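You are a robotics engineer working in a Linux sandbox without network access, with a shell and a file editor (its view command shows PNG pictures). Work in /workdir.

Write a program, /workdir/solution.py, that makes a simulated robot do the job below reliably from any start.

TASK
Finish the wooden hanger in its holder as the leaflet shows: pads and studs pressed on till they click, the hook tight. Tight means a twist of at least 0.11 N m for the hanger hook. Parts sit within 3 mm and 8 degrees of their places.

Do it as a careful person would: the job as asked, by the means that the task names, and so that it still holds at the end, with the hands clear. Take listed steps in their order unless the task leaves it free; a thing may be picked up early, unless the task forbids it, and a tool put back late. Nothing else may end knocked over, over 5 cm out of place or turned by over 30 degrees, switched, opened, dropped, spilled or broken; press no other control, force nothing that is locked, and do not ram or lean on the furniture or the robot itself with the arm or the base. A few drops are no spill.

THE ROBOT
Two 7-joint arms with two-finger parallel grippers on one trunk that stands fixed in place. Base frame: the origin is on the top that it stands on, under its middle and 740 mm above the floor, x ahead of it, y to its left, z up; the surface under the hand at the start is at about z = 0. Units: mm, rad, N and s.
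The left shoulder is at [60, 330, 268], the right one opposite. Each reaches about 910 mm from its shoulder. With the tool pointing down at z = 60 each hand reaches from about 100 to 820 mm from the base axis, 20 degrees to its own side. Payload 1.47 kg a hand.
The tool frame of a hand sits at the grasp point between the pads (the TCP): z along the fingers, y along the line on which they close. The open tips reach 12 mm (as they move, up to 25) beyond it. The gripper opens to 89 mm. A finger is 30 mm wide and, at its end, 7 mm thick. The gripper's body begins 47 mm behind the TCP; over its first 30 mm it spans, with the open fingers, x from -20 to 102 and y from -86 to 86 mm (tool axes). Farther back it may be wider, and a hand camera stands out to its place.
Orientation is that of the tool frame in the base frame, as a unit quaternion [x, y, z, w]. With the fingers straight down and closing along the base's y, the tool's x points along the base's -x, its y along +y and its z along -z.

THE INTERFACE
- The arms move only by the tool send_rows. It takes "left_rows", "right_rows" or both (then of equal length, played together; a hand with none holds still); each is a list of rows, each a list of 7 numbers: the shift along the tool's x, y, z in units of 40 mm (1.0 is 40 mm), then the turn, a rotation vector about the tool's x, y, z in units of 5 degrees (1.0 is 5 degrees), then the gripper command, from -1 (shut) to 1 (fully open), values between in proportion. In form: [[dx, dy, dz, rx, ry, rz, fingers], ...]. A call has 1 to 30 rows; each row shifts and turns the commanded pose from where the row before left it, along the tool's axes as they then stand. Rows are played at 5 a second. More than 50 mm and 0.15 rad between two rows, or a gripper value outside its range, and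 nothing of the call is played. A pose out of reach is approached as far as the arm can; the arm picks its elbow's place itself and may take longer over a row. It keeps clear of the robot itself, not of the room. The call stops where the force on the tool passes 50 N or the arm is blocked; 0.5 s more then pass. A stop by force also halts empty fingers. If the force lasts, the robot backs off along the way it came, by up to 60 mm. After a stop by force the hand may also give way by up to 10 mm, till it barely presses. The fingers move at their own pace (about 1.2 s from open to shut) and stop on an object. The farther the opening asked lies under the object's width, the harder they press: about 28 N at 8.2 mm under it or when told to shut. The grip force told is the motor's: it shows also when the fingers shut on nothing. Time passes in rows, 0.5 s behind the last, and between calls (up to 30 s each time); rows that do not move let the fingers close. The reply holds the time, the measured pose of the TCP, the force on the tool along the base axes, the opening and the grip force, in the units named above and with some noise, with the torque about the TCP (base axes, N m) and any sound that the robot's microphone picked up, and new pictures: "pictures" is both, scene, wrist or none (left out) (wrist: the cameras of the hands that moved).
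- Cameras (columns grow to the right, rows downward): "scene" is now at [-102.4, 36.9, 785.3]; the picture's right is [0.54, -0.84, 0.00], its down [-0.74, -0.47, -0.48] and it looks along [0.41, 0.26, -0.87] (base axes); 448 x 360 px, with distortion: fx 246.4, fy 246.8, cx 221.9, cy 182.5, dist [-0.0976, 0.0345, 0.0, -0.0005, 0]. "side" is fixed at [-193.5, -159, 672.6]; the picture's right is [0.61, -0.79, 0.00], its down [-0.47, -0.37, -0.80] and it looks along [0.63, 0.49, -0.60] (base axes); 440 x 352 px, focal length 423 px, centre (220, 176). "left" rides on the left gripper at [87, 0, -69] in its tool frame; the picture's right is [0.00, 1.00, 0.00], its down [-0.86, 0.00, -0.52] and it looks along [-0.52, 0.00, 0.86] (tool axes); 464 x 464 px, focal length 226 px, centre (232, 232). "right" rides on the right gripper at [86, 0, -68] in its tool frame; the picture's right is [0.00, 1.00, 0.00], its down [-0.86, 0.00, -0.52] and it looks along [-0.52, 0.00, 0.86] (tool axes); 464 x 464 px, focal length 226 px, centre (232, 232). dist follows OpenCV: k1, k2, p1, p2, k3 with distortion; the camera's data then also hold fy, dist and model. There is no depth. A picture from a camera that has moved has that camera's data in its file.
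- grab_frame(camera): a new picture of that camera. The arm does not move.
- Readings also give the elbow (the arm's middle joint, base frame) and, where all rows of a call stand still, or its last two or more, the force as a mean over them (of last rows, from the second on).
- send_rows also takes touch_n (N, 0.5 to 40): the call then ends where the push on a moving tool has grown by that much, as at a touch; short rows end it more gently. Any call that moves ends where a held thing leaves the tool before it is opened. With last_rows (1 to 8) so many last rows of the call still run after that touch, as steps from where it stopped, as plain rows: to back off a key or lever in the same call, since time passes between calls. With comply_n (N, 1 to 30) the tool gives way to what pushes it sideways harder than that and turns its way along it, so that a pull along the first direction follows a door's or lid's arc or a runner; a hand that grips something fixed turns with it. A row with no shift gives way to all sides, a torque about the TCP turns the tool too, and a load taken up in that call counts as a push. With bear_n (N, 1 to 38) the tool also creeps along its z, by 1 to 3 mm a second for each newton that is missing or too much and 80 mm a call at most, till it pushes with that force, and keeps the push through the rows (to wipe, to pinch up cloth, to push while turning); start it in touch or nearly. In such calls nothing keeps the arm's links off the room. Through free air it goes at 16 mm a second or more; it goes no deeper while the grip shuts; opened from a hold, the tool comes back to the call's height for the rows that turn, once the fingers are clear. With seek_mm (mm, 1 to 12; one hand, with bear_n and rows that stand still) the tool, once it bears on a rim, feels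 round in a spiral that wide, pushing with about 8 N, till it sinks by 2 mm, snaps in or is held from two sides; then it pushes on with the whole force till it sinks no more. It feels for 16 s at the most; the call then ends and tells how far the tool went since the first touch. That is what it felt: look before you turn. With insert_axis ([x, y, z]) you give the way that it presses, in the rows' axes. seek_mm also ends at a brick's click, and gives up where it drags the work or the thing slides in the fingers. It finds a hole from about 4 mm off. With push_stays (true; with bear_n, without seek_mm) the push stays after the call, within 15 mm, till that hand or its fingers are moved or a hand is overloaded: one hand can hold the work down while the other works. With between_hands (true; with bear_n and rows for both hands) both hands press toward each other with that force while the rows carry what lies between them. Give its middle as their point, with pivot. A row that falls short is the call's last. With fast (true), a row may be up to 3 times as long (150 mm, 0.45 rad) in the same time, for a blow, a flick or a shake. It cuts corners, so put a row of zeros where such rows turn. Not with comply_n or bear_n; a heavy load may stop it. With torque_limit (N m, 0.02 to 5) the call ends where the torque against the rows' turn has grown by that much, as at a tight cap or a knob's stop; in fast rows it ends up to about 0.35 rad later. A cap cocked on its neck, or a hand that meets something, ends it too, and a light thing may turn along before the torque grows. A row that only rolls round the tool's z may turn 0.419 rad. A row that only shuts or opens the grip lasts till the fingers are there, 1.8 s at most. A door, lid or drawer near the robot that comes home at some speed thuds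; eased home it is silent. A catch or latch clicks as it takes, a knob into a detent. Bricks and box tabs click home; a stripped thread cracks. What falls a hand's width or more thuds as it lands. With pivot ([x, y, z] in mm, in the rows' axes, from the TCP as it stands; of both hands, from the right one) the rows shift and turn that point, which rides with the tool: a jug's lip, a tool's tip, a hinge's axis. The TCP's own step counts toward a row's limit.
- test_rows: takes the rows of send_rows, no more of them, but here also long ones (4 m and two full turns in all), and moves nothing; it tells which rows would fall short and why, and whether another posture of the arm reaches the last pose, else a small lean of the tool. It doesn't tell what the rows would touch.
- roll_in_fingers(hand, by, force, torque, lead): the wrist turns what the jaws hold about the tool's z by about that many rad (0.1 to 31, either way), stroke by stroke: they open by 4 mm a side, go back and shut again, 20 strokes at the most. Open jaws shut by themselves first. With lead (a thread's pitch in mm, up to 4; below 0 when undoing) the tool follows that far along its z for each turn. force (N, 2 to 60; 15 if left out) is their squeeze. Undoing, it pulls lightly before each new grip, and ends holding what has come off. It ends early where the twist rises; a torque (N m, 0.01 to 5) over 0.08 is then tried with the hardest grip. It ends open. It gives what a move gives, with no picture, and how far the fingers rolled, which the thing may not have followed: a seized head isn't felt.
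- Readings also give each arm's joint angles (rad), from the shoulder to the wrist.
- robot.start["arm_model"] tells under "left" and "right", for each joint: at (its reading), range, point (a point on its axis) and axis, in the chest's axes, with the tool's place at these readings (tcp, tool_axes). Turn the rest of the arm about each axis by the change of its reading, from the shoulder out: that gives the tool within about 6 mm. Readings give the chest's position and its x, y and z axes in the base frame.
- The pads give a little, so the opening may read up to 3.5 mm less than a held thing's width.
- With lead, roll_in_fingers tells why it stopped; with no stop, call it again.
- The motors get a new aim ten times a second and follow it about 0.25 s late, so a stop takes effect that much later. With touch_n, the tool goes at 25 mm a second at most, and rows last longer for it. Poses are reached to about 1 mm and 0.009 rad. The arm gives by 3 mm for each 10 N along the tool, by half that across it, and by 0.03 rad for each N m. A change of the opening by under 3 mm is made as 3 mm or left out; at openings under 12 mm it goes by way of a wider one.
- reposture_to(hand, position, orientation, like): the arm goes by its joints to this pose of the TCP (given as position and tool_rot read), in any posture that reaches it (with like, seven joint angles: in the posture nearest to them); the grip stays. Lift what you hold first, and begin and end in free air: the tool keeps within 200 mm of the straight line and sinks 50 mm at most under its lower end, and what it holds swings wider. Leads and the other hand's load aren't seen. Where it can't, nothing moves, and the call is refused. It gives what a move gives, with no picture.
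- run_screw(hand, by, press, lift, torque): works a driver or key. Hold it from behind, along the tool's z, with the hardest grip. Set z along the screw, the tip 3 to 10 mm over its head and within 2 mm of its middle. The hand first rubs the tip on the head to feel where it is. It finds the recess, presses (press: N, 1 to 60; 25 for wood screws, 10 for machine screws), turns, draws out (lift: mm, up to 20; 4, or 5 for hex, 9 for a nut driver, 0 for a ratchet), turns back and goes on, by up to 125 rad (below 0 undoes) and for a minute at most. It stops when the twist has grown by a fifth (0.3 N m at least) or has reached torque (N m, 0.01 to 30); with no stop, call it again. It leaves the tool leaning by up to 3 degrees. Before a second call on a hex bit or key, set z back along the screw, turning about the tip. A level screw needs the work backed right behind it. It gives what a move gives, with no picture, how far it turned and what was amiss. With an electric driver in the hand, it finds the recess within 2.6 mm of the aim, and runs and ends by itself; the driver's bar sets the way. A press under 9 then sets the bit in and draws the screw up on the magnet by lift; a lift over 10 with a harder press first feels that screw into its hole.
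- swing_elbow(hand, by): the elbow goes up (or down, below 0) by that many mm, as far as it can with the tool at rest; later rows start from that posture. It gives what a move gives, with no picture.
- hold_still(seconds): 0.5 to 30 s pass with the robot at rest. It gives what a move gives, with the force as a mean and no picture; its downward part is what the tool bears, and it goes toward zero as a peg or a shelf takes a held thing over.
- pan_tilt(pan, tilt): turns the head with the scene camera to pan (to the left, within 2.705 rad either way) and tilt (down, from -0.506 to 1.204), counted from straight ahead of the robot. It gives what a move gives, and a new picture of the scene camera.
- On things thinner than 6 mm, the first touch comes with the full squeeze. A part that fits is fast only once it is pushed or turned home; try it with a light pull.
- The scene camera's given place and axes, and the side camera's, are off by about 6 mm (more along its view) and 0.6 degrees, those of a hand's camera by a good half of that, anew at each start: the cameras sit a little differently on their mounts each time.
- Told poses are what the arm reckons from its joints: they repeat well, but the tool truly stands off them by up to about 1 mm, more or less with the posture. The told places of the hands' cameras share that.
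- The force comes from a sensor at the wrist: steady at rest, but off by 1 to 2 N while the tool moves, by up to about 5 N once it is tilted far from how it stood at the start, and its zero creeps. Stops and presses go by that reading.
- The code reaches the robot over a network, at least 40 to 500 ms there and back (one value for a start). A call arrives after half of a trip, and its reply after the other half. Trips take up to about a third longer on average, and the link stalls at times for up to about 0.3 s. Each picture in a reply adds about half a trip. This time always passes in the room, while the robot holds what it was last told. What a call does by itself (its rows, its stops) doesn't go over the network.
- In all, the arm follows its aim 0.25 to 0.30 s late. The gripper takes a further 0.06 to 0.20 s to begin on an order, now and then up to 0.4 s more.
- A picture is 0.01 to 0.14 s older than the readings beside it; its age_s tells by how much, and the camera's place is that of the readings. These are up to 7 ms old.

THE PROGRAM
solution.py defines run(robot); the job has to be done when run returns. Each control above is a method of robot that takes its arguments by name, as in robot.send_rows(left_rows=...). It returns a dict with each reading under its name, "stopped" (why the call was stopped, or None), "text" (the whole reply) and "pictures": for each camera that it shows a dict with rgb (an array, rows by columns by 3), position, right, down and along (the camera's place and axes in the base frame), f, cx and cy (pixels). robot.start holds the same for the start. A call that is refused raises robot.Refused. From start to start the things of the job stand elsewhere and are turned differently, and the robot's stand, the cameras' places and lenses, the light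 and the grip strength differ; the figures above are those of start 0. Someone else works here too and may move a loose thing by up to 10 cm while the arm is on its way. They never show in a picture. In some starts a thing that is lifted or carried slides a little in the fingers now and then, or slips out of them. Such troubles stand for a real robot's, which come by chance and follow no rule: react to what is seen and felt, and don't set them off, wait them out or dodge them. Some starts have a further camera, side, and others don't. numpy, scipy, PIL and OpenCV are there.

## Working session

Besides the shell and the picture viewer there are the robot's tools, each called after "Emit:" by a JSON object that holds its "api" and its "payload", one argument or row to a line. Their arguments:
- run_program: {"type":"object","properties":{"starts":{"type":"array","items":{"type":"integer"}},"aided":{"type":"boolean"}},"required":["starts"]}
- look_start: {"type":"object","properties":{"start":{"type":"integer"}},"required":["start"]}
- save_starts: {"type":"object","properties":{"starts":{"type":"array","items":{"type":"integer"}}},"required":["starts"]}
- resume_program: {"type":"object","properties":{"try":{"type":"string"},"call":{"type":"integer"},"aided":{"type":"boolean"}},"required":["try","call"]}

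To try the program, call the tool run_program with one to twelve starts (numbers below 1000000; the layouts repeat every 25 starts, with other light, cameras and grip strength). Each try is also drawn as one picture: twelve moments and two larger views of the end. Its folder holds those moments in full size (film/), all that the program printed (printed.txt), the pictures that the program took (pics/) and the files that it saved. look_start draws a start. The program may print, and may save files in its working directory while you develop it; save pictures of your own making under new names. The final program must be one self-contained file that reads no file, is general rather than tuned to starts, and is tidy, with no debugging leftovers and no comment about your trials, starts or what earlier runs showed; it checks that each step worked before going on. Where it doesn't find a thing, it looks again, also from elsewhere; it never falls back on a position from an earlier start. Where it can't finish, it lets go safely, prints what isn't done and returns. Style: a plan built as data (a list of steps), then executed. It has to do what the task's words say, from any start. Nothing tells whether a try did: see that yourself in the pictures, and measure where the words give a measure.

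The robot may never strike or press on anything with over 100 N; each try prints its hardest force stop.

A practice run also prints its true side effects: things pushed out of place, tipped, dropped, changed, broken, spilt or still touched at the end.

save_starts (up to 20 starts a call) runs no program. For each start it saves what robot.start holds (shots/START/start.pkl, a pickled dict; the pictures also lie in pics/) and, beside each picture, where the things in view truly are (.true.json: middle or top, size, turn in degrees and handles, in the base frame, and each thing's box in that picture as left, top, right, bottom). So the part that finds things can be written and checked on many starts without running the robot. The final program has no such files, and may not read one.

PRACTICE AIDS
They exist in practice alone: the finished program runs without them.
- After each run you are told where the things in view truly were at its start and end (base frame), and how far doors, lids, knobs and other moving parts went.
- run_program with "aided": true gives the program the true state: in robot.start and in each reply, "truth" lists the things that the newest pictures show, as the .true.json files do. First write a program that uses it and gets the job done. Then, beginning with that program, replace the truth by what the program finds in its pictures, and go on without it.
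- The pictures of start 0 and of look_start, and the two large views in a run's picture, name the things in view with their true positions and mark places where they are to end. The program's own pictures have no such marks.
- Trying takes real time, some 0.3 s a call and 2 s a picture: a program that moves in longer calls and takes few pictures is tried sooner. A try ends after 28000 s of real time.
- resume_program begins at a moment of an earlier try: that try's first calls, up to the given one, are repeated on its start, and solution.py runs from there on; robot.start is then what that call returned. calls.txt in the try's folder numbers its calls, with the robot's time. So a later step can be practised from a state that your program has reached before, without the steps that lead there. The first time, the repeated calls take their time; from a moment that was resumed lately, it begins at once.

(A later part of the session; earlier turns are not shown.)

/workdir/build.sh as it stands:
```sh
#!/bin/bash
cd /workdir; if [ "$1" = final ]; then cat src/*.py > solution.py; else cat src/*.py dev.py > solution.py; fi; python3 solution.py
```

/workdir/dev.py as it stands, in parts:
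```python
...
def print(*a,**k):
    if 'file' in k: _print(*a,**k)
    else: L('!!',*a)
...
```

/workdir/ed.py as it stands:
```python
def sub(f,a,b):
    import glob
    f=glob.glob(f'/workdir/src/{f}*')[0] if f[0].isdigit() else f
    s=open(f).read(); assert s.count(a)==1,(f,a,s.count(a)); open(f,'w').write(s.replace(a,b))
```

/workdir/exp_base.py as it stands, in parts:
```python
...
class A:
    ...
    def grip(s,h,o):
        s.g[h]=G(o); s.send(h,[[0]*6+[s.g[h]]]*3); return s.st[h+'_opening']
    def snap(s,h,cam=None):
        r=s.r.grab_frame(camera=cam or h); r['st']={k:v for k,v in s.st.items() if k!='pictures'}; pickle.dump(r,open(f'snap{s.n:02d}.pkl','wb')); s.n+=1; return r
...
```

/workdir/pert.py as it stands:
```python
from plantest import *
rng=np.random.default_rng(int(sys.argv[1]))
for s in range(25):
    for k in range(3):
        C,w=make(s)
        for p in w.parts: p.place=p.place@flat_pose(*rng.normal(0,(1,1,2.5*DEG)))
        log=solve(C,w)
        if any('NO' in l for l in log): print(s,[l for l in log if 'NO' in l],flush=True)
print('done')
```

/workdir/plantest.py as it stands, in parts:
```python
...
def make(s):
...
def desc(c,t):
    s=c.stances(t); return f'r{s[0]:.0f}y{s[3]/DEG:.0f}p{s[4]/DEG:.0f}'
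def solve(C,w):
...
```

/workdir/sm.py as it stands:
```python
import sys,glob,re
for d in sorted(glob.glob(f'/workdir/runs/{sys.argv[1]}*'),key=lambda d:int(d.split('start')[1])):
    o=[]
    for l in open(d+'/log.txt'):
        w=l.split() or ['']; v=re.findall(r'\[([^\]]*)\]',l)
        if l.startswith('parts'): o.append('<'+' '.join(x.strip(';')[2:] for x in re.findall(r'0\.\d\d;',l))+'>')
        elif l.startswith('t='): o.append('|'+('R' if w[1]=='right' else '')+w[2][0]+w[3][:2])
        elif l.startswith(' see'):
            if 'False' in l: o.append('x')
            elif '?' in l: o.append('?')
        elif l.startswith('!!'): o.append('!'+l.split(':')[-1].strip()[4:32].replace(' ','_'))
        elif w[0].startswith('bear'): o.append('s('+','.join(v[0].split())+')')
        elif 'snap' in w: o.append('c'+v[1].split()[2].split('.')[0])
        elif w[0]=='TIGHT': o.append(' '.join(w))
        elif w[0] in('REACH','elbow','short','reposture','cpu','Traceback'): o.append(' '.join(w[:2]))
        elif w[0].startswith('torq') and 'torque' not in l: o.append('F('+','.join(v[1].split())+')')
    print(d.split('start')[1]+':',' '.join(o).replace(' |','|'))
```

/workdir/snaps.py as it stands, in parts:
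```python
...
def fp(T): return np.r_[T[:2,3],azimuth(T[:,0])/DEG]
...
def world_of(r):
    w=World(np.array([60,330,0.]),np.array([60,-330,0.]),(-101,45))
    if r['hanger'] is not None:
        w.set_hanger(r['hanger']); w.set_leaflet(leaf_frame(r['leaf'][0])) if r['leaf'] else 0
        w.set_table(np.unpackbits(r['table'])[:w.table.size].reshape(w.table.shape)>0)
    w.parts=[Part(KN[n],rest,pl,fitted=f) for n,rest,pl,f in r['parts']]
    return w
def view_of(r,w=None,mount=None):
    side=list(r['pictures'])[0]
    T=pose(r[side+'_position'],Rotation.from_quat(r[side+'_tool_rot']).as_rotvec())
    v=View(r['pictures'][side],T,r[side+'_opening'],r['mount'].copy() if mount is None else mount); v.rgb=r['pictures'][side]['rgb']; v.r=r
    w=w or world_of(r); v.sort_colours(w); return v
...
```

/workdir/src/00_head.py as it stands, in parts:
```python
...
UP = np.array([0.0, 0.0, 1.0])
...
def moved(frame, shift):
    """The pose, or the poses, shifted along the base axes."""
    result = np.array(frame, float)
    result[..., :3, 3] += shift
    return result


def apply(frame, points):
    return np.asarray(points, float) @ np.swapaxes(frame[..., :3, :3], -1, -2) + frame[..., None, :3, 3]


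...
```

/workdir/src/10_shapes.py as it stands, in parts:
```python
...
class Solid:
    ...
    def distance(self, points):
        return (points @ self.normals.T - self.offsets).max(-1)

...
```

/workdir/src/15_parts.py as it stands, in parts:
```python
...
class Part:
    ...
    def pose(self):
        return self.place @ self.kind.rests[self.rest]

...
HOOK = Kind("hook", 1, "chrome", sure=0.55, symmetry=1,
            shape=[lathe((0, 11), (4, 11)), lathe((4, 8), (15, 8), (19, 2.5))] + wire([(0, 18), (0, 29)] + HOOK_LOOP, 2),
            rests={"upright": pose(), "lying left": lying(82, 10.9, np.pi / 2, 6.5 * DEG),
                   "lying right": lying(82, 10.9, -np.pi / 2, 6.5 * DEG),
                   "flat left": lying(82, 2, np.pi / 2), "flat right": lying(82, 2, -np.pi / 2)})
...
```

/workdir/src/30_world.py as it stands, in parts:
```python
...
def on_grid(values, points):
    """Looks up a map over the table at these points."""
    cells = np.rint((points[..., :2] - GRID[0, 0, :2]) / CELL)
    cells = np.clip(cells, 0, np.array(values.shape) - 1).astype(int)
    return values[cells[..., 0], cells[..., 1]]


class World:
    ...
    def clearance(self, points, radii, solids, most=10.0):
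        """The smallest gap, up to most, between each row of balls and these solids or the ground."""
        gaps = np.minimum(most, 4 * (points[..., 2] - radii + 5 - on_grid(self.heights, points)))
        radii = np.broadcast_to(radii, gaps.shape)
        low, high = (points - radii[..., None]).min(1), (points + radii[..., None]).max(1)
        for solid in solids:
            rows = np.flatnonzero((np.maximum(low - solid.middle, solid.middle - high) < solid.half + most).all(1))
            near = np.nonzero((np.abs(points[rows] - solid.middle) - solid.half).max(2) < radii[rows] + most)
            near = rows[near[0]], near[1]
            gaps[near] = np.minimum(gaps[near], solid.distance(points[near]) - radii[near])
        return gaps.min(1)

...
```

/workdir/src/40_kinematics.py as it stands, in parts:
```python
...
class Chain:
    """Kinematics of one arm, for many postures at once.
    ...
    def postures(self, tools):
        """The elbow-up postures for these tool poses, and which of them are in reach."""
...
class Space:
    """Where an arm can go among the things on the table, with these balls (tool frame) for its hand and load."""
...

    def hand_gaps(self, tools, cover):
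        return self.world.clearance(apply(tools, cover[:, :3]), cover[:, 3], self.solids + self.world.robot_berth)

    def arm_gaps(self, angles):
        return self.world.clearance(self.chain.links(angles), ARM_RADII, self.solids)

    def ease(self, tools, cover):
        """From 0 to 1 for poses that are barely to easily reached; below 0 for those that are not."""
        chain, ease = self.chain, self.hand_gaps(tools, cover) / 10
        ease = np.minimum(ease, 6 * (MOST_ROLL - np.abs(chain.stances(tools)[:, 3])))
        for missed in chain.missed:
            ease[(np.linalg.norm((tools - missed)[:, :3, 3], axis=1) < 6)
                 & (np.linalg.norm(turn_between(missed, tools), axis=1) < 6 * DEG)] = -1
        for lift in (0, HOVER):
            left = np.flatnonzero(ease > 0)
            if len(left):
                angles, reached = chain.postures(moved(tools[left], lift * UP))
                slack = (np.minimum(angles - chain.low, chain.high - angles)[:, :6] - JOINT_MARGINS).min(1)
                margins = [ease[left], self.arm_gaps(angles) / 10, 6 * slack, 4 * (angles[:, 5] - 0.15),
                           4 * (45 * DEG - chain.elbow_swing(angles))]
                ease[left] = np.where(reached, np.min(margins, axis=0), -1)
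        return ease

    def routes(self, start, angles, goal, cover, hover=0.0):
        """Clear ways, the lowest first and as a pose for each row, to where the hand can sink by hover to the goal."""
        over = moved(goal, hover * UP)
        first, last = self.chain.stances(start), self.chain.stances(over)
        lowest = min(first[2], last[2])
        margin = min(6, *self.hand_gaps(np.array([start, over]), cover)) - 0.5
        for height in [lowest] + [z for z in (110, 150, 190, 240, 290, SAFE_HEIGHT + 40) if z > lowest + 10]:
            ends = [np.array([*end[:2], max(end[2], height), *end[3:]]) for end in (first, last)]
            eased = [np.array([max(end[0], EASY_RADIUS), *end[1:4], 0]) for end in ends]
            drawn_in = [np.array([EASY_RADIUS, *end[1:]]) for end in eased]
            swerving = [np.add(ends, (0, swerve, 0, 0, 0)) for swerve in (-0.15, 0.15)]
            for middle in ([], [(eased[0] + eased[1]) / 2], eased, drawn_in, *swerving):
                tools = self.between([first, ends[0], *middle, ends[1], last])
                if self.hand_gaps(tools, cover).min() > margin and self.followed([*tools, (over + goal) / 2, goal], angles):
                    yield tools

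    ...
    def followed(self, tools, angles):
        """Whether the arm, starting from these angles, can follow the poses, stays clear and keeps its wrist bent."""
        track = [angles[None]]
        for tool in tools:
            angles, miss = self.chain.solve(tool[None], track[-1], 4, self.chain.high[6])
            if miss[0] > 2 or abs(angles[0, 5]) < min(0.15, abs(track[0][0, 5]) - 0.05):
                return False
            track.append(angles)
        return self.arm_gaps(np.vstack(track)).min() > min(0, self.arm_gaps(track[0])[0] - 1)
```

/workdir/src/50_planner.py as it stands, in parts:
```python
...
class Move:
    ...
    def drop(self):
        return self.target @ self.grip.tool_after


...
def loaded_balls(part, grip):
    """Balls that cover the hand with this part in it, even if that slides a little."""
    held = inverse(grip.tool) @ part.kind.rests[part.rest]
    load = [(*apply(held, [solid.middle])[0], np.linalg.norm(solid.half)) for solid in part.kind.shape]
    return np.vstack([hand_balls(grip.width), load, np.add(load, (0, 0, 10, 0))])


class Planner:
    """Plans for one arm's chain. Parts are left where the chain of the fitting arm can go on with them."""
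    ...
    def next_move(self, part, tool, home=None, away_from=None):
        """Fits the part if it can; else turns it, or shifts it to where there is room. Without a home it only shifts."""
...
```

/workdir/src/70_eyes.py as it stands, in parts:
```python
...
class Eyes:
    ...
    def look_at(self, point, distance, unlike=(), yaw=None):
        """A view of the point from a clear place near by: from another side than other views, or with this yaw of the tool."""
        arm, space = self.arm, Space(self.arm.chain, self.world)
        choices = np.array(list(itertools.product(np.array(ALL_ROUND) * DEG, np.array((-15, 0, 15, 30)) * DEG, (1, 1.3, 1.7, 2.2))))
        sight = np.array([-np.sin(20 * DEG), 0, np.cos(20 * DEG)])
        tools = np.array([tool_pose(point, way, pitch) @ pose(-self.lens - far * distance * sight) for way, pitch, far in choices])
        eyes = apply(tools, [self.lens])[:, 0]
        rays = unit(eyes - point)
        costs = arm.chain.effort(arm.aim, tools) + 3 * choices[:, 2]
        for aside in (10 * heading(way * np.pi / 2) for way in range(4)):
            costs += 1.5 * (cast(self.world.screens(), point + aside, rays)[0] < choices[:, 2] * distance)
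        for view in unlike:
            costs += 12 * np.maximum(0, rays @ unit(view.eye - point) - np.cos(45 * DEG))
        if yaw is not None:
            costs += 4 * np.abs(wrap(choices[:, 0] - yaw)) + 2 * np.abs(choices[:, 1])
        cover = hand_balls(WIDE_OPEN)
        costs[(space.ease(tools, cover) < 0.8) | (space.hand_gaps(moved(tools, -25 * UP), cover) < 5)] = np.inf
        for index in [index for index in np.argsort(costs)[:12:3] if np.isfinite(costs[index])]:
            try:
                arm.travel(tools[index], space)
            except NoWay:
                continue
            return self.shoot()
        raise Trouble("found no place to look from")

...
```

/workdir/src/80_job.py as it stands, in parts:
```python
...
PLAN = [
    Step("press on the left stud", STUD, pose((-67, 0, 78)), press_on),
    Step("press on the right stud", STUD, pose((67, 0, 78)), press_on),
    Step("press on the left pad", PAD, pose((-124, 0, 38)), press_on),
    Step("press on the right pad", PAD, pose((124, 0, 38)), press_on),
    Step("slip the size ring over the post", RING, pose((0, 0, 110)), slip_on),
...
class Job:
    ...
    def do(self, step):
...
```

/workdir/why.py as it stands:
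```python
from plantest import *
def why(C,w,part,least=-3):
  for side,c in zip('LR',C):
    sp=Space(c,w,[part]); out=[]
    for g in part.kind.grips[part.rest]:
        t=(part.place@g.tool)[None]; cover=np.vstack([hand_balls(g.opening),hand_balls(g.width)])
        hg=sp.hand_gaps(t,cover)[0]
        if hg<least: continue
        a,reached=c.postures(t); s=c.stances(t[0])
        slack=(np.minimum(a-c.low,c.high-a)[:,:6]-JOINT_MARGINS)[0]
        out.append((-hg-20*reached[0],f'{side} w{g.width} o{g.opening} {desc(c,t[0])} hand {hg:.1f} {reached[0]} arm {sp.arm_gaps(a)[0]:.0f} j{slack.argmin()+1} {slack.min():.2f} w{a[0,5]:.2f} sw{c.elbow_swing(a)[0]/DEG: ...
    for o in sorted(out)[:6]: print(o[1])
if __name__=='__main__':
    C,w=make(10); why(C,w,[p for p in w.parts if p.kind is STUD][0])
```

```bash
cd /workdir && cat > t9.py <<'E'
from plantest import *
s0=pickle.load(open('shots/10/start.pkl','rb')); c=Chain(s0['arm_model']['left'],pose(s0['chest position']))
r=snap('031_start35',102); w=world_of(r); p=[p for p in w.parts if p.kind is HOOK][0]
m=Planner(c,c,w).next_move(p,view_of(r,w).tool,w.hanger@PLAN[-1].home); sp=Space(c,w,[p]); cov=loaded_balls(p,m.grip); st=moved(m.pick,55*UP)
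R=next(sp.routes(st,c.postures(st[None])[0][0],m.drop,cov,55)); print(desc(c,m.pick),fp(m.target),sp.hand_gaps(R,cov).round().tolist(),R[:,2,3].max())
E
python3 t9.py; cat > e9.py <<'E'
from ed import sub
sub('30','''        """The smallest gap, up to most, between each row of balls and these solids or the ground."""
        gaps = np.minimum(most, 4 * (points[..., 2] - radii + 5 - on_grid(self.heights, points)))
        radii = np.broadcast_to(radii, gaps.shape)
''','''        """The gaps, up to most, from each row of balls to each of these solids and, last, to the ground."""
        radii = np.broadcast_to(radii, points.shape[:2])
        gaps = np.full((len(points), len(solids) + 1), most)
        gaps[:, -1] = np.minimum(most, 4 * (points[..., 2] - radii + 5 - on_grid(self.heights, points)).min(1))
''')
sub('30','''        for solid in solids:
            rows =''','''        for solid, gap in zip(solids, gaps.T):
            rows =''')
sub('30','''            gaps[near] = np.minimum(gaps[near], solid.distance(points[near]) - radii[near])
        return gaps.min(1)''','''            np.minimum.at(gap, near[0], solid.distance(points[near]) - radii[near])
        return gaps''')
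sub('40','''    def hand_gaps(self, tools, cover):
        return self.world.clearance(apply(tools, cover[:, :3]), cover[:, 3], self.solids + self.world.robot_berth)
''','''    def hand_gaps(self, tools, cover):
        """A row for each pose, with the gap to each obstacle."""
        return self.world.clearance(apply(tools, cover[:, :3]), cover[:, 3], self.solids + self.world.robot_berth)
''')
sub('40','self.hand_gaps(tools, cover) / 10','self.hand_gaps(tools, cover).min(1) / 10')
sub('40','self.arm_gaps(angles) / 10','self.arm_gaps(angles).min(1) / 10')
sub('40','''        """Clear ways, the lowest first and as a pose for each row, to where the hand can sink by hover to the goal."""
''','''        """Clear ways, the lowest first and as a pose for each row, to where the hand can sink by hover to the goal.

        They keep off each obstacle by a margin, or by as much as their ends do.
        """
''')
sub('40','margin = min(6, *self.hand_gaps(np.array([start, over]), cover)) - 0.5','margins = np.minimum(6, self.hand_gaps(np.array([start, over]), cover).min(0)) - 0.5')
sub('40','if self.hand_gaps(tools, cover).min() > margin and','if (self.hand_gaps(tools, cover) > margins).all() and')
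sub('40','return self.arm_gaps(np.vstack(track)).min() > min(0, self.arm_gaps(track[0])[0] - 1)','return (self.arm_gaps(np.vstack(track)) > np.minimum(0, self.arm_gaps(track[0]) - 1)).all()')
sub('70','space.hand_gaps(moved(tools, -25 * UP), cover) < 5','space.hand_gaps(moved(tools, -25 * UP), cover).min(1) < 5')
sub('t9.py','sp.hand_gaps(R,cov)','sp.hand_gaps(R,cov).min(1)')
sub('why.py','sp.hand_gaps(t,cover)[0]','sp.hand_gaps(t,cover).min()')
sub('why.py','sp.arm_gaps(a)[0]','sp.arm_gaps(a).min()')
E
python3 e9.py && ./build.sh && python3 t9.py; export OMP_NUM_THREADS=1 OPENBLAS_NUM_THREADS=1; sed -i 's/range(3)/range(2)/' pert.py; (python3 pert.py 1 > p1.txt 2>&1 &  python3 mc.py 7 240 > p2.txt 2>&1; wait); cat p1.txt p2.txt
```

```text
r264y-80p-0 [345. 195.  60.] [-34.0, 10.0, 10.0, 10.0, -4.0, -18.0, -21.0, -22.0, -8.0, 6.0, 10.0, 10.0, 10.0, 5.0, 0.0, -3.0, -6.0, -6.0, -5.0, -3.0, 1.0, 7.0, 10.0, 10.0, 10.0, 10.0, 10.0] 88.88349224148078
r264y-80p-0 [345. 195.  60.] [-34.0, 10.0, 10.0, 10.0, 10.0, 10.0, 10.0, 10.0, 10.0, 10.0, 10.0, 10.0, 10.0, 10.0, 10.0, 10.0, 10.0, 10.0, 10.0, 10.0, 10.0, 10.0, 10.0, 10.0, 10.0, 10.0, 10.0, 10.0, 10.0, 10.0, 10.0, 10.0, 10.0] 150.0
done
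17 0 stud lying [131. 267. -57.] hanger [  67. -214.   22.] r 95
17 1 stud lying [ 274.  357. -171.] hanger [  8. -55. -92.] r 216
10 2 pad upright [183. 396.  81.] hanger [ 23. -70. 156.] r 141
{'pad': 168, 'hook': 72, 'stud': 138, 'size ring': 54}
```

```bash
cd /workdir && for s in 35 36; do echo "== $s"; awk '/slip at/{n=9} n>0{print; n--}' runs/031_start$s/log.txt | grep -v "^t=\|reposture" | cut -c1-125 | head -24; done; head -1 runs/031_start34/log.txt | cut -c40-130; grep -A4 "SHIFT pad r1[01]" runs/031_start34/log.txt | cut -c1-140
```

```text
== 35
  slip at [311.  236.5 240. ] r268b-20z240y126p3
 see [16] False blind ([219.0, 202.0, 8.0], -154.0, 89)
 see [17] False blind ([219.0, 202.0, 8.0], -154.0, 89)
 see [17] False stud lying [328.2 233.1   0. ] 0.94  ([219.0, 202.0, 8.0], -154.0, 89)
 see [18] True stud lying [ 385.6   50.  -105.1] 0.73  ([386.0, 49.0, 10.0], -18.0, 105)
 see [20] False blind ([386.0, 49.0, 10.0], -18.0, 105)
 see [21] False blind ([386.0, 49.0, 10.0], -18.0, 105)
 see [21] False stud lying [ 385.6   50.  -105.1] 0.73  ([386.0, 49.0, 10.0], -18.0, 105)
  slip at [375.2 107.4  52.7] r386b-35z53y-70p29
 see [48] False blind ([334.0, 73.0, 8.0], -154.0, 87)
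 see [49] False blind ([334.0, 73.0, 8.0], -154.0, 87)
 see [49] True stud lying [332.7  73.  117.7] 0.86  ([334.0, 73.0, 8.0], -154.0, 87)
 see [50, 51] True stud lying [334.4  73.  117.9] 0.93  ([334.0, 73.0, 8.0], -154.0, 87)
 see [50, 51, 52] True stud lying [334.6  72.8 117.8] 0.94  ([334.0, 73.0, 8.0], -154.0, 87)
 see [53, 54] True stud lying [276.   90.3  75.9] 0.92  ([275.0, 91.0, 8.0], 164.0, 87)
  slip at [303.5 313.5 190.3] r244b-4z190y-72p-0
 see [73] False blind ([214.0, 555.0, 53.0], 105.0, 0)
 see [74] False blind ([214.0, 555.0, 53.0], 105.0, 0)
 see [74] False pad upright [ 79.7 412.2   0. ] 0.92  ([214.0, 555.0, 53.0], 105.0, 0)
 see [75] False pad upright [ 79.7 412.2   0. ] 0.92  ([214.0, 555.0, 53.0], 105.0, 0)
!! press on the right pad: the pad is not where it was
parts [76, 77, 78, 79, 80, 81, 82] pad inverted [347. 323.  95.] 0.87; size ring lying [ 36. 554.  31.] 0.75; hook flat right
 see [83, 84] True pad inverted [346.9 320.8  95.4] 0.85  ([346.0, 322.0, 15.0], 95.0, 180)
== 36
  slip at [307.6 253.8 137.3] r259b-17z137y75p-0
 see [18] False blind ([244.0, 200.0, 8.0], 170.0, 87)
 see [19] False blind ([244.0, 200.0, 8.0], 170.0, 87)
 see [19] True stud lying [ 242.4  203.  -107.1] 0.72 ? ([244.0, 200.0, 8.0], 170.0, 87)
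 see [20, 21] True stud lying [ 243.   201.  -109.1] 0.86  ([244.0, 200.0, 8.0], 170.0, 87)
 see [20, 21, 22] True stud lying [ 243.5  201.1 -108.4] 0.88  ([244.0, 200.0, 8.0], 170.0, 87)
 see [23, 24] True stud lying [345.2 195.9  58.1] 0.88  ([346.0, 196.0, 8.0], -23.0, 87)
  slip at [284.8  89.4 104.4] r329b-47z104y-27p-0
 see [44] False blind ([288.0, 143.0, 15.0], 38.0, 180)
 see [45] False blind ([288.0, 143.0, 15.0], 38.0, 180)
 see [45] True pad inverted [290.7 145.2  39.1] 0.77  ([288.0, 143.0, 15.0], 38.0, 180)
 see [46, 47] True pad inverted [289.3 145.4  38.9] 0.88  ([288.0, 143.0, 15.0], 38.0, 180)
 see [46, 47, 48] True pad inverted [289.  144.5  38.8] 0.88  ([288.0, 143.0, 15.0], 38.0, 180)
    touc2.5 [-0.3  0.   8.2] F [ 0.2 -0.4 -0.7] o 36.0  
 see [49, 50] True pad on end [272.5 125.2  46.2] 0.88  ([275.0, 125.0, 21.0], 40.0, 90)
  slip at [359.8 256.9 191.6] r309b-14z192y93p-0
 see [59] False blind ([252.0, 120.0, 10.0], 82.0, 90)
 see [60] False blind ([252.0, 120.0, 10.0], 82.0, 90)
 see [60] False size ring upright [375.4 301.3   0. ] 0.83  ([252.0, 120.0, 10.0], 82.0, 90)
 see [61] False size ring upright [375.4 301.3   0. ] 0.83  ([252.0, 120.0, 10.0], 82.0, 90)
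!! slip the size ring over the post: the size ring is not where it was
parts [62, 63, 64, 65, 66, 67, 68] size ring lying [252. 120.  -7.] 0.89; hook lying right [318. 347. -56.] 0.84;
 see [69, 70] True size ring lying [251.6 119.9 -11.4] 0.89  ([252.0, 120.0, 10.0], 82.0, 90)
] pad upright [228. 328.   7.] 0.94; pad on side [152. 296.  12.] 0.77; size ring upright [
t=645.6 left SHIFT pad r111b-19z32y12p30 w 49 67 -> r301b-27z32y15p30 [310. 195.  90.]
 see [38, 39, 40] True pad upright [147.2 295.5  94.1] 0.88  ([149.0, 295.0, 15.0], -86.0, 0)
   REACH r111b-20z88y12p30 [ 0.1 -0.4  0.2  3.1  0.2  1.  -0. ]
   REACH r111b-20z88y12p30 [ 0.1 -0.4  0.2  3.1  0.2  1.  -0. ]
   REACH r111b-20z88y12p30 [ 0.1 -0.4  0.2  3.1  0.2  1.  -0. ]
```

```bash
cd /workdir && cat > hts.py <<'E'
from plantest import *
import plantest
f=Planner.next_move; H=[]
def g(self,part,tool,home=None,away_from=None):
    m=f(self,part,tool,home,away_from)
    if m:
        c=self.chain; sp=Space(c,self.world,[m.part]); st=moved(m.pick,55*UP)
        R=next(sp.routes(st,c.postures(st[None])[0][0],m.drop,loaded_balls(m.part,m.grip),55),None)
        top=400 if R is None else R[:,2,3].max()
        if top>max(150,m.drop[2,3]+85): H.append(f"{'FTS'[m.grip.purpose]}{m.part.kind.name[:2]} {desc(c,m.pick)}>{desc(c,m.drop)} {top:.0f};")
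    return m
Planner.next_move=g
for s in range(25):
    H.clear(); log=solve(*make(s))
    if H or any('NO' in l for l in log): print(s,*H,[l for l in log if 'NO' in l] or '')
E
time python3 hts.py
```

```text
9 Fpa r284y13p-0>r347y58p-0 190; 
10 Spa r118y-106p-52>r306y-69p-52 190; Fpa r273y11p-0>r217y-72p-0 190; 
15 Spa r206y-78p-45>r408y-76p-45 190; 
17 Spa r181y21p23>r363y-2p23 190; Fpa r362y88p-0>r294y67p-0 190; Sho r260y3p-0>r324y-43p0 190; 
20 Fpa r259y64p-0>r310y-77p-0 190; 
21 Fpa r274y-67p-0>r308y70p-0 240; Sho r249y-1p-0>r349y83p-0 190; 
23 Sho r294y95p-0>r357y145p-0 190; 
real	2m20.418s
user	2m19.558s
sys	0m0.315s
```

Emit:
{"api": "run_program", "payload": {
  "starts": [35,37,38,39,40,41,42,43,44,45,46,47],
  "aided": true
}}

```text
start 35: the program ran to its end; ended at 1187 s after 629 calls; force stops 0; side effects: none; picture: runs/032_start35/film.png
truly, at the start (base frame, mm): size ring middle [35.0, 553.0, 8.0], turned -137.0 degrees; shoulder pad middle [5.0, 470.0, 15.0], turned -92.0 degrees; strap stud middle [219.0, 350.0, 8.0], turned 42.0 degrees; shoulder pad middle [150.0, 399.0, 15.0], turned -57.0 degrees; strap stud middle [219.0, 202.0, 8.0], turned -154.0 degrees; hanger hook middle [100.0, 625.0, 2.0], turned 1.0 degrees; small blue t-shirt middle [388.0, -74.0, 24.0], its own corners (two of the hem, then the upper outer ends) [[365.0, -57.0, 2.0], [314.0, -25.0, 3.0], [331.0, -11.0, 4.0], [453.0, -103.0, 1.0]], the middle of its top edge [364.0, 43.0, 2.0], 26% lying open
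truly, at the end (base frame, mm): size ring middle [244.0, 436.0, 118.0], turned -138.0 degrees; shoulder pad middle [275.0, 315.0, 53.0], turned -76.0 degrees; strap stud middle [228.0, 501.0, 91.0], turned 91.0 degrees; shoulder pad middle [214.0, 556.0, 53.0], turned 104.0 degrees; strap stud middle [261.0, 371.0, 91.0], turned -129.0 degrees; hanger hook middle [245.0, 436.0, 167.0], turned -76.0 degrees; folded orange t-shirt middle [447.0, -412.0, 30.0], turned -74.0 degrees; folded white t-shirt middle [455.0, -417.0, 10.0], turned -77.0 degrees; cedar block middle [303.0, -670.0, 9.0], turned -84.0 degrees; wool soap middle [197.0, -698.0, 10.0], turned -70.0 degrees

start 37: the program ran to its end; ended at 1506 s after 728 calls; force stops 0; side effects: none; picture: runs/032_start37/film.png
truly, at the start (base frame, mm): size ring middle [283.0, 339.0, 8.0], turned -1.0 degrees; shoulder pad middle [256.0, 273.0, 15.0], turned 74.0 degrees; strap stud middle [242.0, 144.0, 8.0], turned -118.0 degrees; shoulder pad middle [283.0, 434.0, 15.0], turned -36.0 degrees; strap stud middle [197.0, 393.0, 8.0], turned 42.0 degrees; hanger hook middle [155.0, 209.0, 7.0], turned 132.0 degrees; hanger leaflet middle [543.0, 141.0, 133.0], turned -96.0 degrees; small wooden hanger middle [365.0, 281.0, 75.0], turned -98.0 degrees; small blue t-shirt middle [300.0, -244.0, 24.0], its own corners (two of the hem, then the upper outer ends) [[286.0, -220.0, 2.0], [251.0, -170.0, 3.0], [273.0, -164.0, 4.0], [349.0, -296.0, 1.0]], the middle of its top edge [324.0, -127.0, 2.0], 26% lying open
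truly, at the end (base frame, mm): size ring middle [365.0, 280.0, 118.0], turned 34.0 degrees; shoulder pad middle [346.0, 158.0, 53.0], turned 82.0 degrees; strap stud middle [355.0, 214.0, 91.0], turned 137.0 degrees; shoulder pad middle [383.0, 403.0, 53.0], turned 81.0 degrees; strap stud middle [374.0, 347.0, 91.0], turned 121.0 degrees; hanger hook middle [364.0, 281.0, 167.0], turned -98.0 degrees; folded orange t-shirt middle [224.0, -579.0, 30.0], turned -97.0 degrees; small blue t-shirt middle [300.0, -244.0, 24.0], its own corners (two of the hem, then the upper outer ends) [[286.0, -220.0, 2.0], [251.0, -170.0, 3.0], [273.0, -164.0, 4.0], [349.0, -296.0, 1.0]], the middle of its top edge [324.0, -127.0, 2.0], 26% lying open; folded white t-shirt middle [230.0, -586.0, 10.0], turned -100.0 degrees

start 38: the program ran to its end; ended at 1016 s after 562 calls; force stops 0; side effects: none; picture: runs/032_start38/film.png
truly, at the start (base frame, mm): size ring middle [441.0, 97.0, 8.0], turned 15.0 degrees; shoulder pad middle [186.0, 502.0, 15.0], turned -121.0 degrees; strap stud middle [348.0, 324.0, 8.0], turned -71.0 degrees; shoulder pad middle [259.0, 279.0, 15.0], turned 175.0 degrees; strap stud middle [188.0, 355.0, 8.0], turned -62.0 degrees; hanger hook middle [296.0, 413.0, 7.0], turned 19.0 degrees; small wooden hanger middle [423.0, 332.0, 75.0], turned -93.0 degrees; small blue t-shirt middle [408.0, -196.0, 24.0], its own corners (two of the hem, then the upper outer ends) [[392.0, -174.0, 2.0], [352.0, -127.0, 3.0], [373.0, -119.0, 4.0], [461.0, -244.0, 1.0]], the middle of its top edge [421.0, -77.0, 2.0], 26% lying open; hanger leaflet middle [614.0, 298.0, 133.0], turned -95.0 degrees
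truly, at the end (base frame, mm): size ring middle [423.0, 332.0, 118.0], turned 85.0 degrees; shoulder pad middle [416.0, 208.0, 53.0], turned 87.0 degrees; strap stud middle [427.0, 399.0, 91.0], turned -56.0 degrees; shoulder pad middle [429.0, 456.0, 53.0], turned -93.0 degrees; strap stud middle [419.0, 265.0, 91.0], turned -52.0 degrees; hanger hook middle [423.0, 332.0, 167.0], turned -92.0 degrees; folded orange t-shirt middle [364.0, -537.0, 30.0], turned -92.0 degrees; folded white t-shirt middle [371.0, -543.0, 10.0], turned -94.0 degrees; small blue t-shirt middle [408.0, -196.0, 24.0], its own corners (two of the hem, then the upper outer ends) [[392.0, -174.0, 2.0], [352.0, -127.0, 3.0], [373.0, -119.0, 4.0], [461.0, -244.0, 1.0]], the middle of its top edge [421.0, -77.0, 2.0], 26% lying open

start 39: the program ran to its end; ended at 870 s after 496 calls; force stops 0; side effects: none; picture: runs/032_start39/film.png
truly, at the start (base frame, mm): size ring middle [382.0, 369.0, 8.0], turned -175.0 degrees; shoulder pad middle [349.0, 287.0, 15.0], turned 178.0 degrees; strap stud middle [207.0, 443.0, 8.0], turned -92.0 degrees; shoulder pad middle [281.0, 329.0, 15.0], turned 170.0 degrees; strap stud middle [411.0, 450.0, 8.0], turned 152.0 degrees; hanger hook middle [356.0, 452.0, 7.0], turned 155.0 degrees; small wooden hanger middle [454.0, 389.0, 75.0], turned -100.0 degrees; hanger leaflet middle [633.0, 312.0, 133.0], turned -99.0 degrees; small blue t-shirt middle [374.0, -134.0, 24.0], its own corners (two of the hem, then the upper outer ends) [[360.0, -109.0, 2.0], [327.0, -58.0, 3.0], [349.0, -53.0, 4.0], [421.0, -187.0, 1.0]], the middle of its top edge [401.0, -17.0, 2.0], 26% lying open
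truly, at the end (base frame, mm): size ring middle [454.0, 390.0, 118.0], turned 99.0 degrees; shoulder pad middle [476.0, 512.0, 53.0], turned -100.0 degrees; strap stud middle [442.0, 324.0, 91.0], turned 170.0 degrees; shoulder pad middle [432.0, 268.0, 53.0], turned 79.0 degrees; strap stud middle [466.0, 456.0, 91.0], turned 31.0 degrees; hanger hook middle [454.0, 390.0, 167.0], turned -99.0 degrees; folded orange t-shirt middle [288.0, -466.0, 30.0], turned -99.0 degrees; folded white t-shirt middle [294.0, -474.0, 10.0], turned -101.0 degrees; small blue t-shirt middle [374.0, -134.0, 24.0], its own corners (two of the hem, then the upper outer ends) [[360.0, -109.0, 2.0], [327.0, -58.0, 3.0], [349.0, -53.0, 4.0], [421.0, -187.0, 1.0]], the middle of its top edge [401.0, -17.0, 2.0], 26% lying open

start 40: the program ran to its end; ended at 1086 s after 590 calls; force stops 0; side effects: none; picture: runs/032_start40/film.png
truly, at the start (base frame, mm): size ring middle [144.0, 481.0, 8.0], turned 131.0 degrees; shoulder pad middle [251.0, 233.0, 15.0], turned -144.0 degrees; strap stud middle [406.0, 486.0, 8.0], turned -56.0 degrees; shoulder pad middle [259.0, 387.0, 15.0], turned -61.0 degrees; strap stud middle [201.0, 298.0, 8.0], turned 63.0 degrees; hanger hook middle [165.0, 162.0, 7.0], turned -122.0 degrees; small blue t-shirt middle [417.0, -172.0, 24.0], its own corners (two of the hem, then the upper outer ends) [[397.0, -153.0, 2.0], [350.0, -113.0, 3.0], [370.0, -102.0, 4.0], [477.0, -211.0, 1.0]], the middle of its top edge [410.0, -53.0, 2.0], 26% lying open
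truly, at the end (base frame, mm): size ring middle [346.0, 353.0, 118.0], turned 73.0 degrees; shoulder pad middle [359.0, 229.0, 53.0], turned -84.0 degrees; strap stud middle [339.0, 419.0, 91.0], turned -173.0 degrees; shoulder pad middle [332.0, 475.0, 53.0], turned 96.0 degrees; strap stud middle [353.0, 286.0, 91.0], turned -1.0 degrees; hanger hook middle [346.0, 352.0, 167.0], turned -84.0 degrees; folded orange t-shirt middle [428.0, -515.0, 30.0], turned -82.0 degrees; folded white t-shirt middle [436.0, -521.0, 10.0], turned -85.0 degrees; small blue t-shirt middle [417.0, -172.0, 24.0], its own corners (two of the hem, then the upper outer ends) [[397.0, -153.0, 2.0], [350.0, -113.0, 3.0], [370.0, -102.0, 4.0], [477.0, -211.0, 1.0]], the middle of its top edge [410.0, -53.0, 2.0], 26% lying open

start 41: the program ran to its end; ended at 1033 s after 561 calls; force stops 0; side effects: none; picture: runs/032_start41/film.png
truly, at the start (base frame, mm): size ring middle [329.0, 314.0, 8.0], turned -20.0 degrees; shoulder pad middle [154.0, 148.0, 15.0], turned 109.0 degrees; strap stud middle [365.0, 473.0, 8.0], turned -167.0 degrees; shoulder pad middle [228.0, 315.0, 15.0], turned -71.0 degrees; strap stud middle [208.0, 517.0, 8.0], turned -81.0 degrees; hanger hook middle [280.0, 425.0, 7.0], turned -87.0 degrees; small blue t-shirt middle [411.0, -191.0, 24.0], its own corners (two of the hem, then the upper outer ends) [[394.0, -169.0, 2.0], [353.0, -124.0, 3.0], [374.0, -115.0, 4.0], [466.0, -237.0, 1.0]], the middle of its top edge [421.0, -72.0, 2.0], 26% lying open; small wooden hanger middle [412.0, 338.0, 75.0], turned -91.0 degrees; hanger leaflet middle [625.0, 310.0, 133.0], turned -95.0 degrees
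truly, at the end (base frame, mm): size ring middle [411.0, 337.0, 118.0], turned -42.0 degrees; shoulder pad middle [408.0, 213.0, 53.0], turned 89.0 degrees; strap stud middle [414.0, 404.0, 91.0], turned 80.0 degrees; shoulder pad middle [415.0, 461.0, 53.0], turned 88.0 degrees; strap stud middle [410.0, 270.0, 91.0], turned 9.0 degrees; hanger hook middle [412.0, 337.0, 167.0], turned -91.0 degrees; folded orange t-shirt middle [377.0, -533.0, 30.0], turned -90.0 degrees; folded white t-shirt middle [384.0, -539.0, 10.0], turned -93.0 degrees; small blue t-shirt middle [411.0, -191.0, 24.0], its own corners (two of the hem, then the upper outer ends) [[394.0, -169.0, 2.0], [353.0, -124.0, 3.0], [374.0, -115.0, 4.0], [466.0, -237.0, 1.0]], the middle of its top edge [421.0, -72.0, 2.0], 26% lying open

start 42: the program ran to its end; ended at 1185 s after 606 calls; force stops 0; side effects: none; picture: runs/032_start42/film.png
truly, at the start (base frame, mm): size ring middle [289.0, 238.0, 8.0], turned 72.0 degrees; shoulder pad middle [182.0, 462.0, 15.0], turned -22.0 degrees; strap stud middle [178.0, 241.0, 8.0], turned -91.0 degrees; shoulder pad middle [179.0, 154.0, 15.0], turned 136.0 degrees; strap stud middle [245.0, 336.0, 8.0], turned -161.0 degrees; hanger hook middle [227.0, 572.0, 7.0], turned 147.0 degrees; small blue t-shirt middle [446.0, -140.0, 24.0], its own corners (two of the hem, then the upper outer ends) [[424.0, -122.0, 2.0], [374.0, -87.0, 3.0], [393.0, -74.0, 4.0], [509.0, -172.0, 1.0]], the middle of its top edge [428.0, -21.0, 2.0], 26% lying open; hanger leaflet middle [553.0, 344.0, 133.0], turned -82.0 degrees; small wooden hanger middle [327.0, 376.0, 75.0], turned -78.0 degrees
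truly, at the end (base frame, mm): size ring middle [327.0, 376.0, 118.0], turned 169.0 degrees; shoulder pad middle [303.0, 497.0, 53.0], turned 101.0 degrees; strap stud middle [341.0, 310.0, 91.0], turned -156.0 degrees; shoulder pad middle [352.0, 254.0, 53.0], turned 101.0 degrees; strap stud middle [314.0, 442.0, 91.0], turned 148.0 degrees; hanger hook middle [327.0, 376.0, 167.0], turned -77.0 degrees; folded orange t-shirt middle [488.0, -480.0, 30.0], turned -77.0 degrees; folded white t-shirt middle [496.0, -485.0, 10.0], turned -80.0 degrees; small blue t-shirt middle [446.0, -140.0, 24.0], its own corners (two of the hem, then the upper outer ends) [[424.0, -122.0, 2.0], [374.0, -87.0, 3.0], [393.0, -74.0, 4.0], [509.0, -172.0, 1.0]], the middle of its top edge [428.0, -21.0, 2.0], 26% lying open; cedar block middle [333.0, -731.0, 9.0], turned -86.0 degrees

start 43: the program ran to its end; ended at 1242 s after 582 calls; force stops 0; side effects: none; picture: runs/032_start43/film.png
truly, at the start (base frame, mm): size ring middle [243.0, 455.0, 8.0], turned 78.0 degrees; shoulder pad middle [308.0, 441.0, 15.0], turned 113.0 degrees; strap stud middle [302.0, 309.0, 8.0], turned -119.0 degrees; shoulder pad middle [232.0, 278.0, 15.0], turned 80.0 degrees; strap stud middle [181.0, 249.0, 8.0], turned 118.0 degrees; hanger hook middle [251.0, 554.0, 7.0], turned -122.0 degrees; hanger leaflet middle [576.0, 223.0, 133.0], turned -93.0 degrees; small wooden hanger middle [394.0, 327.0, 75.0], turned -92.0 degrees; small blue t-shirt middle [388.0, -202.0, 24.0], its own corners (two of the hem, then the upper outer ends) [[372.0, -179.0, 2.0], [331.0, -134.0, 3.0], [352.0, -125.0, 4.0], [443.0, -248.0, 1.0]], the middle of its top edge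 [399.0, -82.0, 2.0], 26% lying open
truly, at the end (base frame, mm): size ring middle [394.0, 327.0, 118.0], turned 111.0 degrees; shoulder pad middle [398.0, 451.0, 53.0], turned -92.0 degrees; strap stud middle [396.0, 394.0, 91.0], turned 125.0 degrees; shoulder pad middle [389.0, 203.0, 53.0], turned 88.0 degrees; strap stud middle [391.0, 260.0, 91.0], turned -33.0 degrees; hanger hook middle [394.0, 327.0, 167.0], turned -92.0 degrees; folded orange t-shirt middle [350.0, -543.0, 30.0], turned -91.0 degrees; folded white t-shirt middle [357.0, -549.0, 10.0], turned -93.0 degrees; small blue t-shirt middle [388.0, -202.0, 24.0], its own corners (two of the hem, then the upper outer ends) [[372.0, -179.0, 2.0], [331.0, -134.0, 3.0], [352.0, -125.0, 4.0], [443.0, -248.0, 1.0]], the middle of its top edge [399.0, -82.0, 2.0], 26% lying open

start 44: the program ran to its end; ended at 1104 s after 604 calls; force stops 0; side effects: none; picture: runs/032_start44/film.png
truly, at the start (base frame, mm): size ring middle [468.0, 617.0, 8.0], turned 47.0 degrees; shoulder pad middle [196.0, 433.0, 15.0], turned -167.0 degrees; strap stud middle [331.0, 118.0, 8.0], turned 164.0 degrees; shoulder pad middle [196.0, 341.0, 15.0], turned 15.0 degrees; strap stud middle [205.0, 600.0, 8.0], turned -24.0 degrees; hanger hook middle [291.0, 401.0, 7.0], turned -149.0 degrees; small blue t-shirt middle [398.0, -104.0, 24.0], its own corners (two of the hem, then the upper outer ends) [[381.0, -81.0, 2.0], [340.0, -36.0, 3.0], [361.0, -27.0, 4.0], [453.0, -150.0, 1.0]], the middle of its top edge [408.0, 16.0, 2.0], 26% lying open; hanger leaflet middle [592.0, 334.0, 133.0], turned -99.0 degrees
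truly, at the end (base frame, mm): size ring middle [399.0, 425.0, 118.0], turned 86.0 degrees; shoulder pad middle [402.0, 549.0, 53.0], turned -91.0 degrees; strap stud middle [397.0, 358.0, 91.0], turned -52.0 degrees; shoulder pad middle [395.0, 301.0, 53.0], turned -92.0 degrees; strap stud middle [400.0, 492.0, 91.0], turned 95.0 degrees; hanger hook middle [399.0, 425.0, 167.0], turned -90.0 degrees; folded orange t-shirt middle [363.0, -445.0, 30.0], turned -90.0 degrees; folded white t-shirt middle [370.0, -452.0, 10.0], turned -93.0 degrees; cedar block middle [156.0, -655.0, 9.0], turned -99.0 degrees

start 45: the program ran to its end; ended at 2450 s after 1146 calls; force stops 0; side effects: none; picture: runs/032_start45/film.png
truly, at the start (base frame, mm): size ring middle [460.0, 559.0, 8.0], turned -156.0 degrees; shoulder pad middle [232.0, 456.0, 15.0], turned -49.0 degrees; strap stud middle [159.0, 205.0, 8.0], turned 60.0 degrees; shoulder pad middle [137.0, 394.0, 15.0], turned 119.0 degrees; strap stud middle [397.0, 109.0, 8.0], turned 109.0 degrees; hanger hook middle [315.0, 331.0, 41.0], turned 12.0 degrees; small blue t-shirt middle [347.0, -161.0, 24.0], its own corners (two of the hem, then the upper outer ends) [[331.0, -138.0, 2.0], [292.0, -91.0, 3.0], [313.0, -83.0, 4.0], [401.0, -208.0, 1.0]], the middle of its top edge [361.0, -42.0, 2.0], 26% lying open; small wooden hanger middle [366.0, 368.0, 75.0], turned -93.0 degrees; hanger leaflet middle [589.0, 353.0, 133.0], turned -92.0 degrees
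truly, at the end (base frame, mm): size ring middle [460.0, 559.0, 8.0], turned -156.0 degrees; shoulder pad middle [232.0, 456.0, 15.0], turned -49.0 degrees; strap stud middle [369.0, 435.0, 91.0], turned -103.0 degrees; shoulder pad middle [137.0, 394.0, 15.0], turned 119.0 degrees; strap stud middle [481.0, 419.0, 8.0], turned 108.0 degrees; hanger hook middle [315.0, 331.0, 41.0], turned 12.0 degrees; folded orange t-shirt middle [301.0, -501.0, 30.0], turned -92.0 degrees; folded white t-shirt middle [308.0, -507.0, 10.0], turned -95.0 degrees; small blue t-shirt middle [347.0, -161.0, 24.0], its own corners (two of the hem, then the upper outer ends) [[331.0, -138.0, 2.0], [292.0, -91.0, 3.0], [313.0, -83.0, 4.0], [401.0, -208.0, 1.0]], the middle of its top edge [361.0, -42.0, 2.0], 26% lying open

start 46: the program ran to its end; ended at 1181 s after 546 calls; force stops 0; side effects: none; picture: runs/032_start46/film.png
truly, at the start (base frame, mm): size ring middle [279.0, 368.0, 8.0], turned 2.0 degrees; shoulder pad middle [114.0, 171.0, 15.0], turned -134.0 degrees; strap stud middle [247.0, 169.0, 8.0], turned 119.0 degrees; shoulder pad middle [282.0, 274.0, 15.0], turned -88.0 degrees; strap stud middle [312.0, 94.0, 8.0], turned -107.0 degrees; hanger hook middle [223.0, 466.0, 7.0], turned -50.0 degrees; hanger leaflet middle [532.0, 311.0, 133.0], turned -94.0 degrees; small wooden hanger middle [351.0, 329.0, 75.0], turned -86.0 degrees; small blue t-shirt middle [397.0, -197.0, 24.0], its own corners (two of the hem, then the upper outer ends) [[378.0, -177.0, 2.0], [333.0, -135.0, 3.0], [354.0, -125.0, 4.0], [456.0, -238.0, 1.0]], the middle of its top edge [396.0, -78.0, 2.0], 26% lying open
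truly, at the end (base frame, mm): size ring middle [351.0, 330.0, 118.0], turned 42.0 degrees; shoulder pad middle [358.0, 206.0, 53.0], turned 94.0 degrees; strap stud middle [347.0, 397.0, 91.0], turned 157.0 degrees; shoulder pad middle [343.0, 454.0, 53.0], turned 93.0 degrees; strap stud middle [355.0, 263.0, 91.0], turned 42.0 degrees; hanger hook middle [351.0, 330.0, 167.0], turned -85.0 degrees; folded orange t-shirt middle [393.0, -541.0, 30.0], turned -85.0 degrees; folded white t-shirt middle [400.0, -546.0, 10.0], turned -88.0 degrees; small blue t-shirt middle [397.0, -197.0, 24.0], its own corners (two of the hem, then the upper outer ends) [[378.0, -177.0, 2.0], [333.0, -135.0, 3.0], [354.0, -125.0, 4.0], [456.0, -238.0, 1.0]], the middle of its top edge [396.0, -78.0, 2.0], 26% lying open

start 47: the program ran to its end; ended at 1263 s after 541 calls; force stops 0; side effects: none; picture: runs/032_start47/film.png
truly, at the start (base frame, mm): size ring middle [246.0, 579.0, 8.0], turned -135.0 degrees; shoulder pad middle [234.0, 418.0, 15.0], turned 120.0 degrees; strap stud middle [278.0, 312.0, 8.0], turned -36.0 degrees; shoulder pad middle [193.0, 265.0, 15.0], turned -53.0 degrees; strap stud middle [272.0, 152.0, 8.0], turned 36.0 degrees; hanger hook middle [331.0, 355.0, 7.0], turned -170.0 degrees; hanger leaflet middle [569.0, 292.0, 133.0], turned -98.0 degrees; small blue t-shirt middle [376.0, -159.0, 24.0], its own corners (two of the hem, then the upper outer ends) [[360.0, -137.0, 2.0], [320.0, -90.0, 3.0], [341.0, -82.0, 4.0], [429.0, -207.0, 1.0]], the middle of its top edge [389.0, -40.0, 2.0], 26% lying open; small wooden hanger middle [392.0, 369.0, 75.0], turned -93.0 degrees
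truly, at the end (base frame, mm): size ring middle [392.0, 368.0, 118.0], turned 88.0 degrees; shoulder pad middle [400.0, 492.0, 53.0], turned 86.0 degrees; strap stud middle [396.0, 436.0, 91.0], turned 62.0 degrees; shoulder pad middle [385.0, 245.0, 53.0], turned -93.0 degrees; strap stud middle [389.0, 302.0, 91.0], turned -36.0 degrees; hanger hook middle [392.0, 369.0, 167.0], turned -93.0 degrees; folded orange t-shirt middle [331.0, -500.0, 30.0], turned -92.0 degrees; folded white t-shirt middle [338.0, -506.0, 10.0], turned -94.0 degrees; small blue t-shirt middle [376.0, -159.0, 24.0], its own corners (two of the hem, then the upper outer ends) [[360.0, -137.0, 2.0], [320.0, -90.0, 3.0], [341.0, -82.0, 4.0], [429.0, -207.0, 1.0]], the middle of its top edge [389.0, -40.0, 2.0], 26% lying open
```

```bash
cd /workdir && python3 sm.py 032 | sed 's/ s([^)]*)/ s/g; s/part_slipped_out_of_the_fing/SLIP/g; s/!he_hanger_is_finished./OK/'
```

```text
35: <95 92 73 91 91 84> reposture left|RSst reposture right reposture left|Tst|Fst c17|Sst|Tst|Fst s|Spa short left short left short left short left short left short left short left short left reposture left|Fpa c30|Spa !SLIP|Spa|Fpa c18|Fsi s|Sho|Tho|Fho TIGHT True 0.23 -1.5 OK cpu 140
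37: <95 94 84 93 92 79>|Sst !SLIP x x x|Sst|Tst|Fst ? s c23|Sst|Tst|Fst !SLIP x x|Sst|Tst|Fst s c15|Fpa !SLIP|Spa !SLIP|Fpa c25|Spa|Fpa s c30|Fsi s|Tho elbow 87>88 elbow 72>15 !SLIP x x x|Sho|Tho|Fho TIGHT True 0.26 -0.4 OK cpu 152
38: <94 93 87 93 92 79>|Sst !stud_does_not_lie_as_it_seem x x|Sst|Tst|Fst s c24|Sst|Tst|Fst s c24|Spa|Fpa c23|Spa|Fpa s c31|Fsi s|Tho|Fho s TIGHT True 0.2 -0.2 OK cpu 113
39: <94 93 78 91 89 71>|Sst|Tst|Fst s c21|Tst !SLIP|Tst|Fst c22|Fpa s c24|Fpa c34|Fsi s|Tho|Fho s TIGHT True 0.23 0.2 OK cpu 104
40: <95 94 85 92 90 78>|Sst|Tst|Fst s c19|Sst|Tst|Fst s c25|Spa elbow 86>29|Fpa s c25|Spa|Fpa c25|Ssi !SLIP x x|Fsi|Sho|Tho|Fho TIGHT True 0.23 -1.5 OK cpu 146
41: <95 93 84 92 91 77>|Sst|Tst|Fst c29|Sst|Tst x|Fst s c22|Spa|Fpa s c29|Spa|Fpa c16|Fsi|Sho|Tho|Fho F(1.1,2.9,-1.) F(1.1,1.7,-0.9) TIGHT True 0.24 -0.7 OK cpu 135
42: <94 93 85 90 86 77>|Sst|Sst|Tst|Fst s c23|Sst|Tst|Fst s c25|Spa|Fpa s c31|Spa|Fpa s c23|Fsi s|Sho|Tho|Fho F(1.9,2.3,0.1) TIGHT True 0.2 0.2 OK cpu 131
43: <95 94 83 93 91 75>|Sst|Tst|Fst c22|Tst|Fst s c23|Fpa s c16|Spa !pad_does_not_lie_as_it_seeme|Spa|Fpa s c23|Fsi !SLIP x x ?|Ssi|Fsi s x|Sho|Tho reposture left|Fho s TIGHT True 0.25 -1.4 OK cpu 141
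44: <94 94 87 92 89 74>|Tst|Fst !stud_stopped_18.0_mm_above_h|Fst c11|Sst|Tst|Fst s c29|Spa|Fpa c29|Spa|Fpa s c24|Fsi|Sho|Tho !SLIP|Tho !hook_does_not_lie_as_it_seem|Tho|Fho s TIGHT True 0.2 0.1 OK cpu 155
45: <94 94 86 92 92 76>|Tst short left short left short left short left short left short left short left short left reposture left short left short left short left short left short left short left short left short left !lear_way_for_the_arm|Sst !SLIP x x|Sst|Tst|Fst !SLIP x x x x !stud_is_not_where_it_was|Tst|Fst !SLIP x x x|Sst|Tst x|Fst !stud_stopped_18.4_mm_above_h|Fst c24 <94 94 84 83 74> x x x x x x x !stud_is_not_where_it_was <95 93 86 79 72> x x x x x x x !stud_is_not_where_it_was <94 94 85 83 73> x x x x x x x !stud_is_not_where_it_was <94 93 85 79 73> x x x x x x x !stud_is_not_where_it_was <94 94 84 83 72> x !d_no_stud_that_the_fingers_c !d_no_stud_that_the_fingers_c !d_no_stud_that_the_fingers_c !d_no_stud_that_the_fingers_c x x x x !stud_is_not_where_it_was <94 94 85 83 73> x x x x x x x !stud_is_not_where_it_was <94 93 86 79 72> x x x x x x x !stud_is_not_where_it_was <94 93 85 83 74> x x x x x x x !stud_is_not_where_it_was <94 93 86 81 73> x x x x x x x !stud_is_not_where_it_was <94 94 86 82 72> x x x x x x x !stud_is_not_where_it_was <94 94 84 83 73> x x x x x x x !stud_is_not_where_it_was <95 93 86 79 72> x x x x x x x !stud_is_not_where_it_was !d_not_press_on_the_right_stu !s_on_the_right_stud;_press_o cpu 540
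46: <94 93 85 91 82 79>|Tst|Fst s c23 x|Sst|Tst x|Fst s c28|Spa|Fpa s c17|Spa|Fpa s c25|Fsi|Sho|Tho|Fho TIGHT True 0.24 -0.3 OK cpu 129
47: <94 94 79 90 89 77>|Sst|Tst|Fst c21|Tst|Fst s c17 reposture left|Spa|Fpa s c31|Spa|Fpa s c25|Fsi|Sho|Tho|Fho s F(-0.3,2.1,0.9) TIGHT True 0.25 -0.5 OK cpu 136
```

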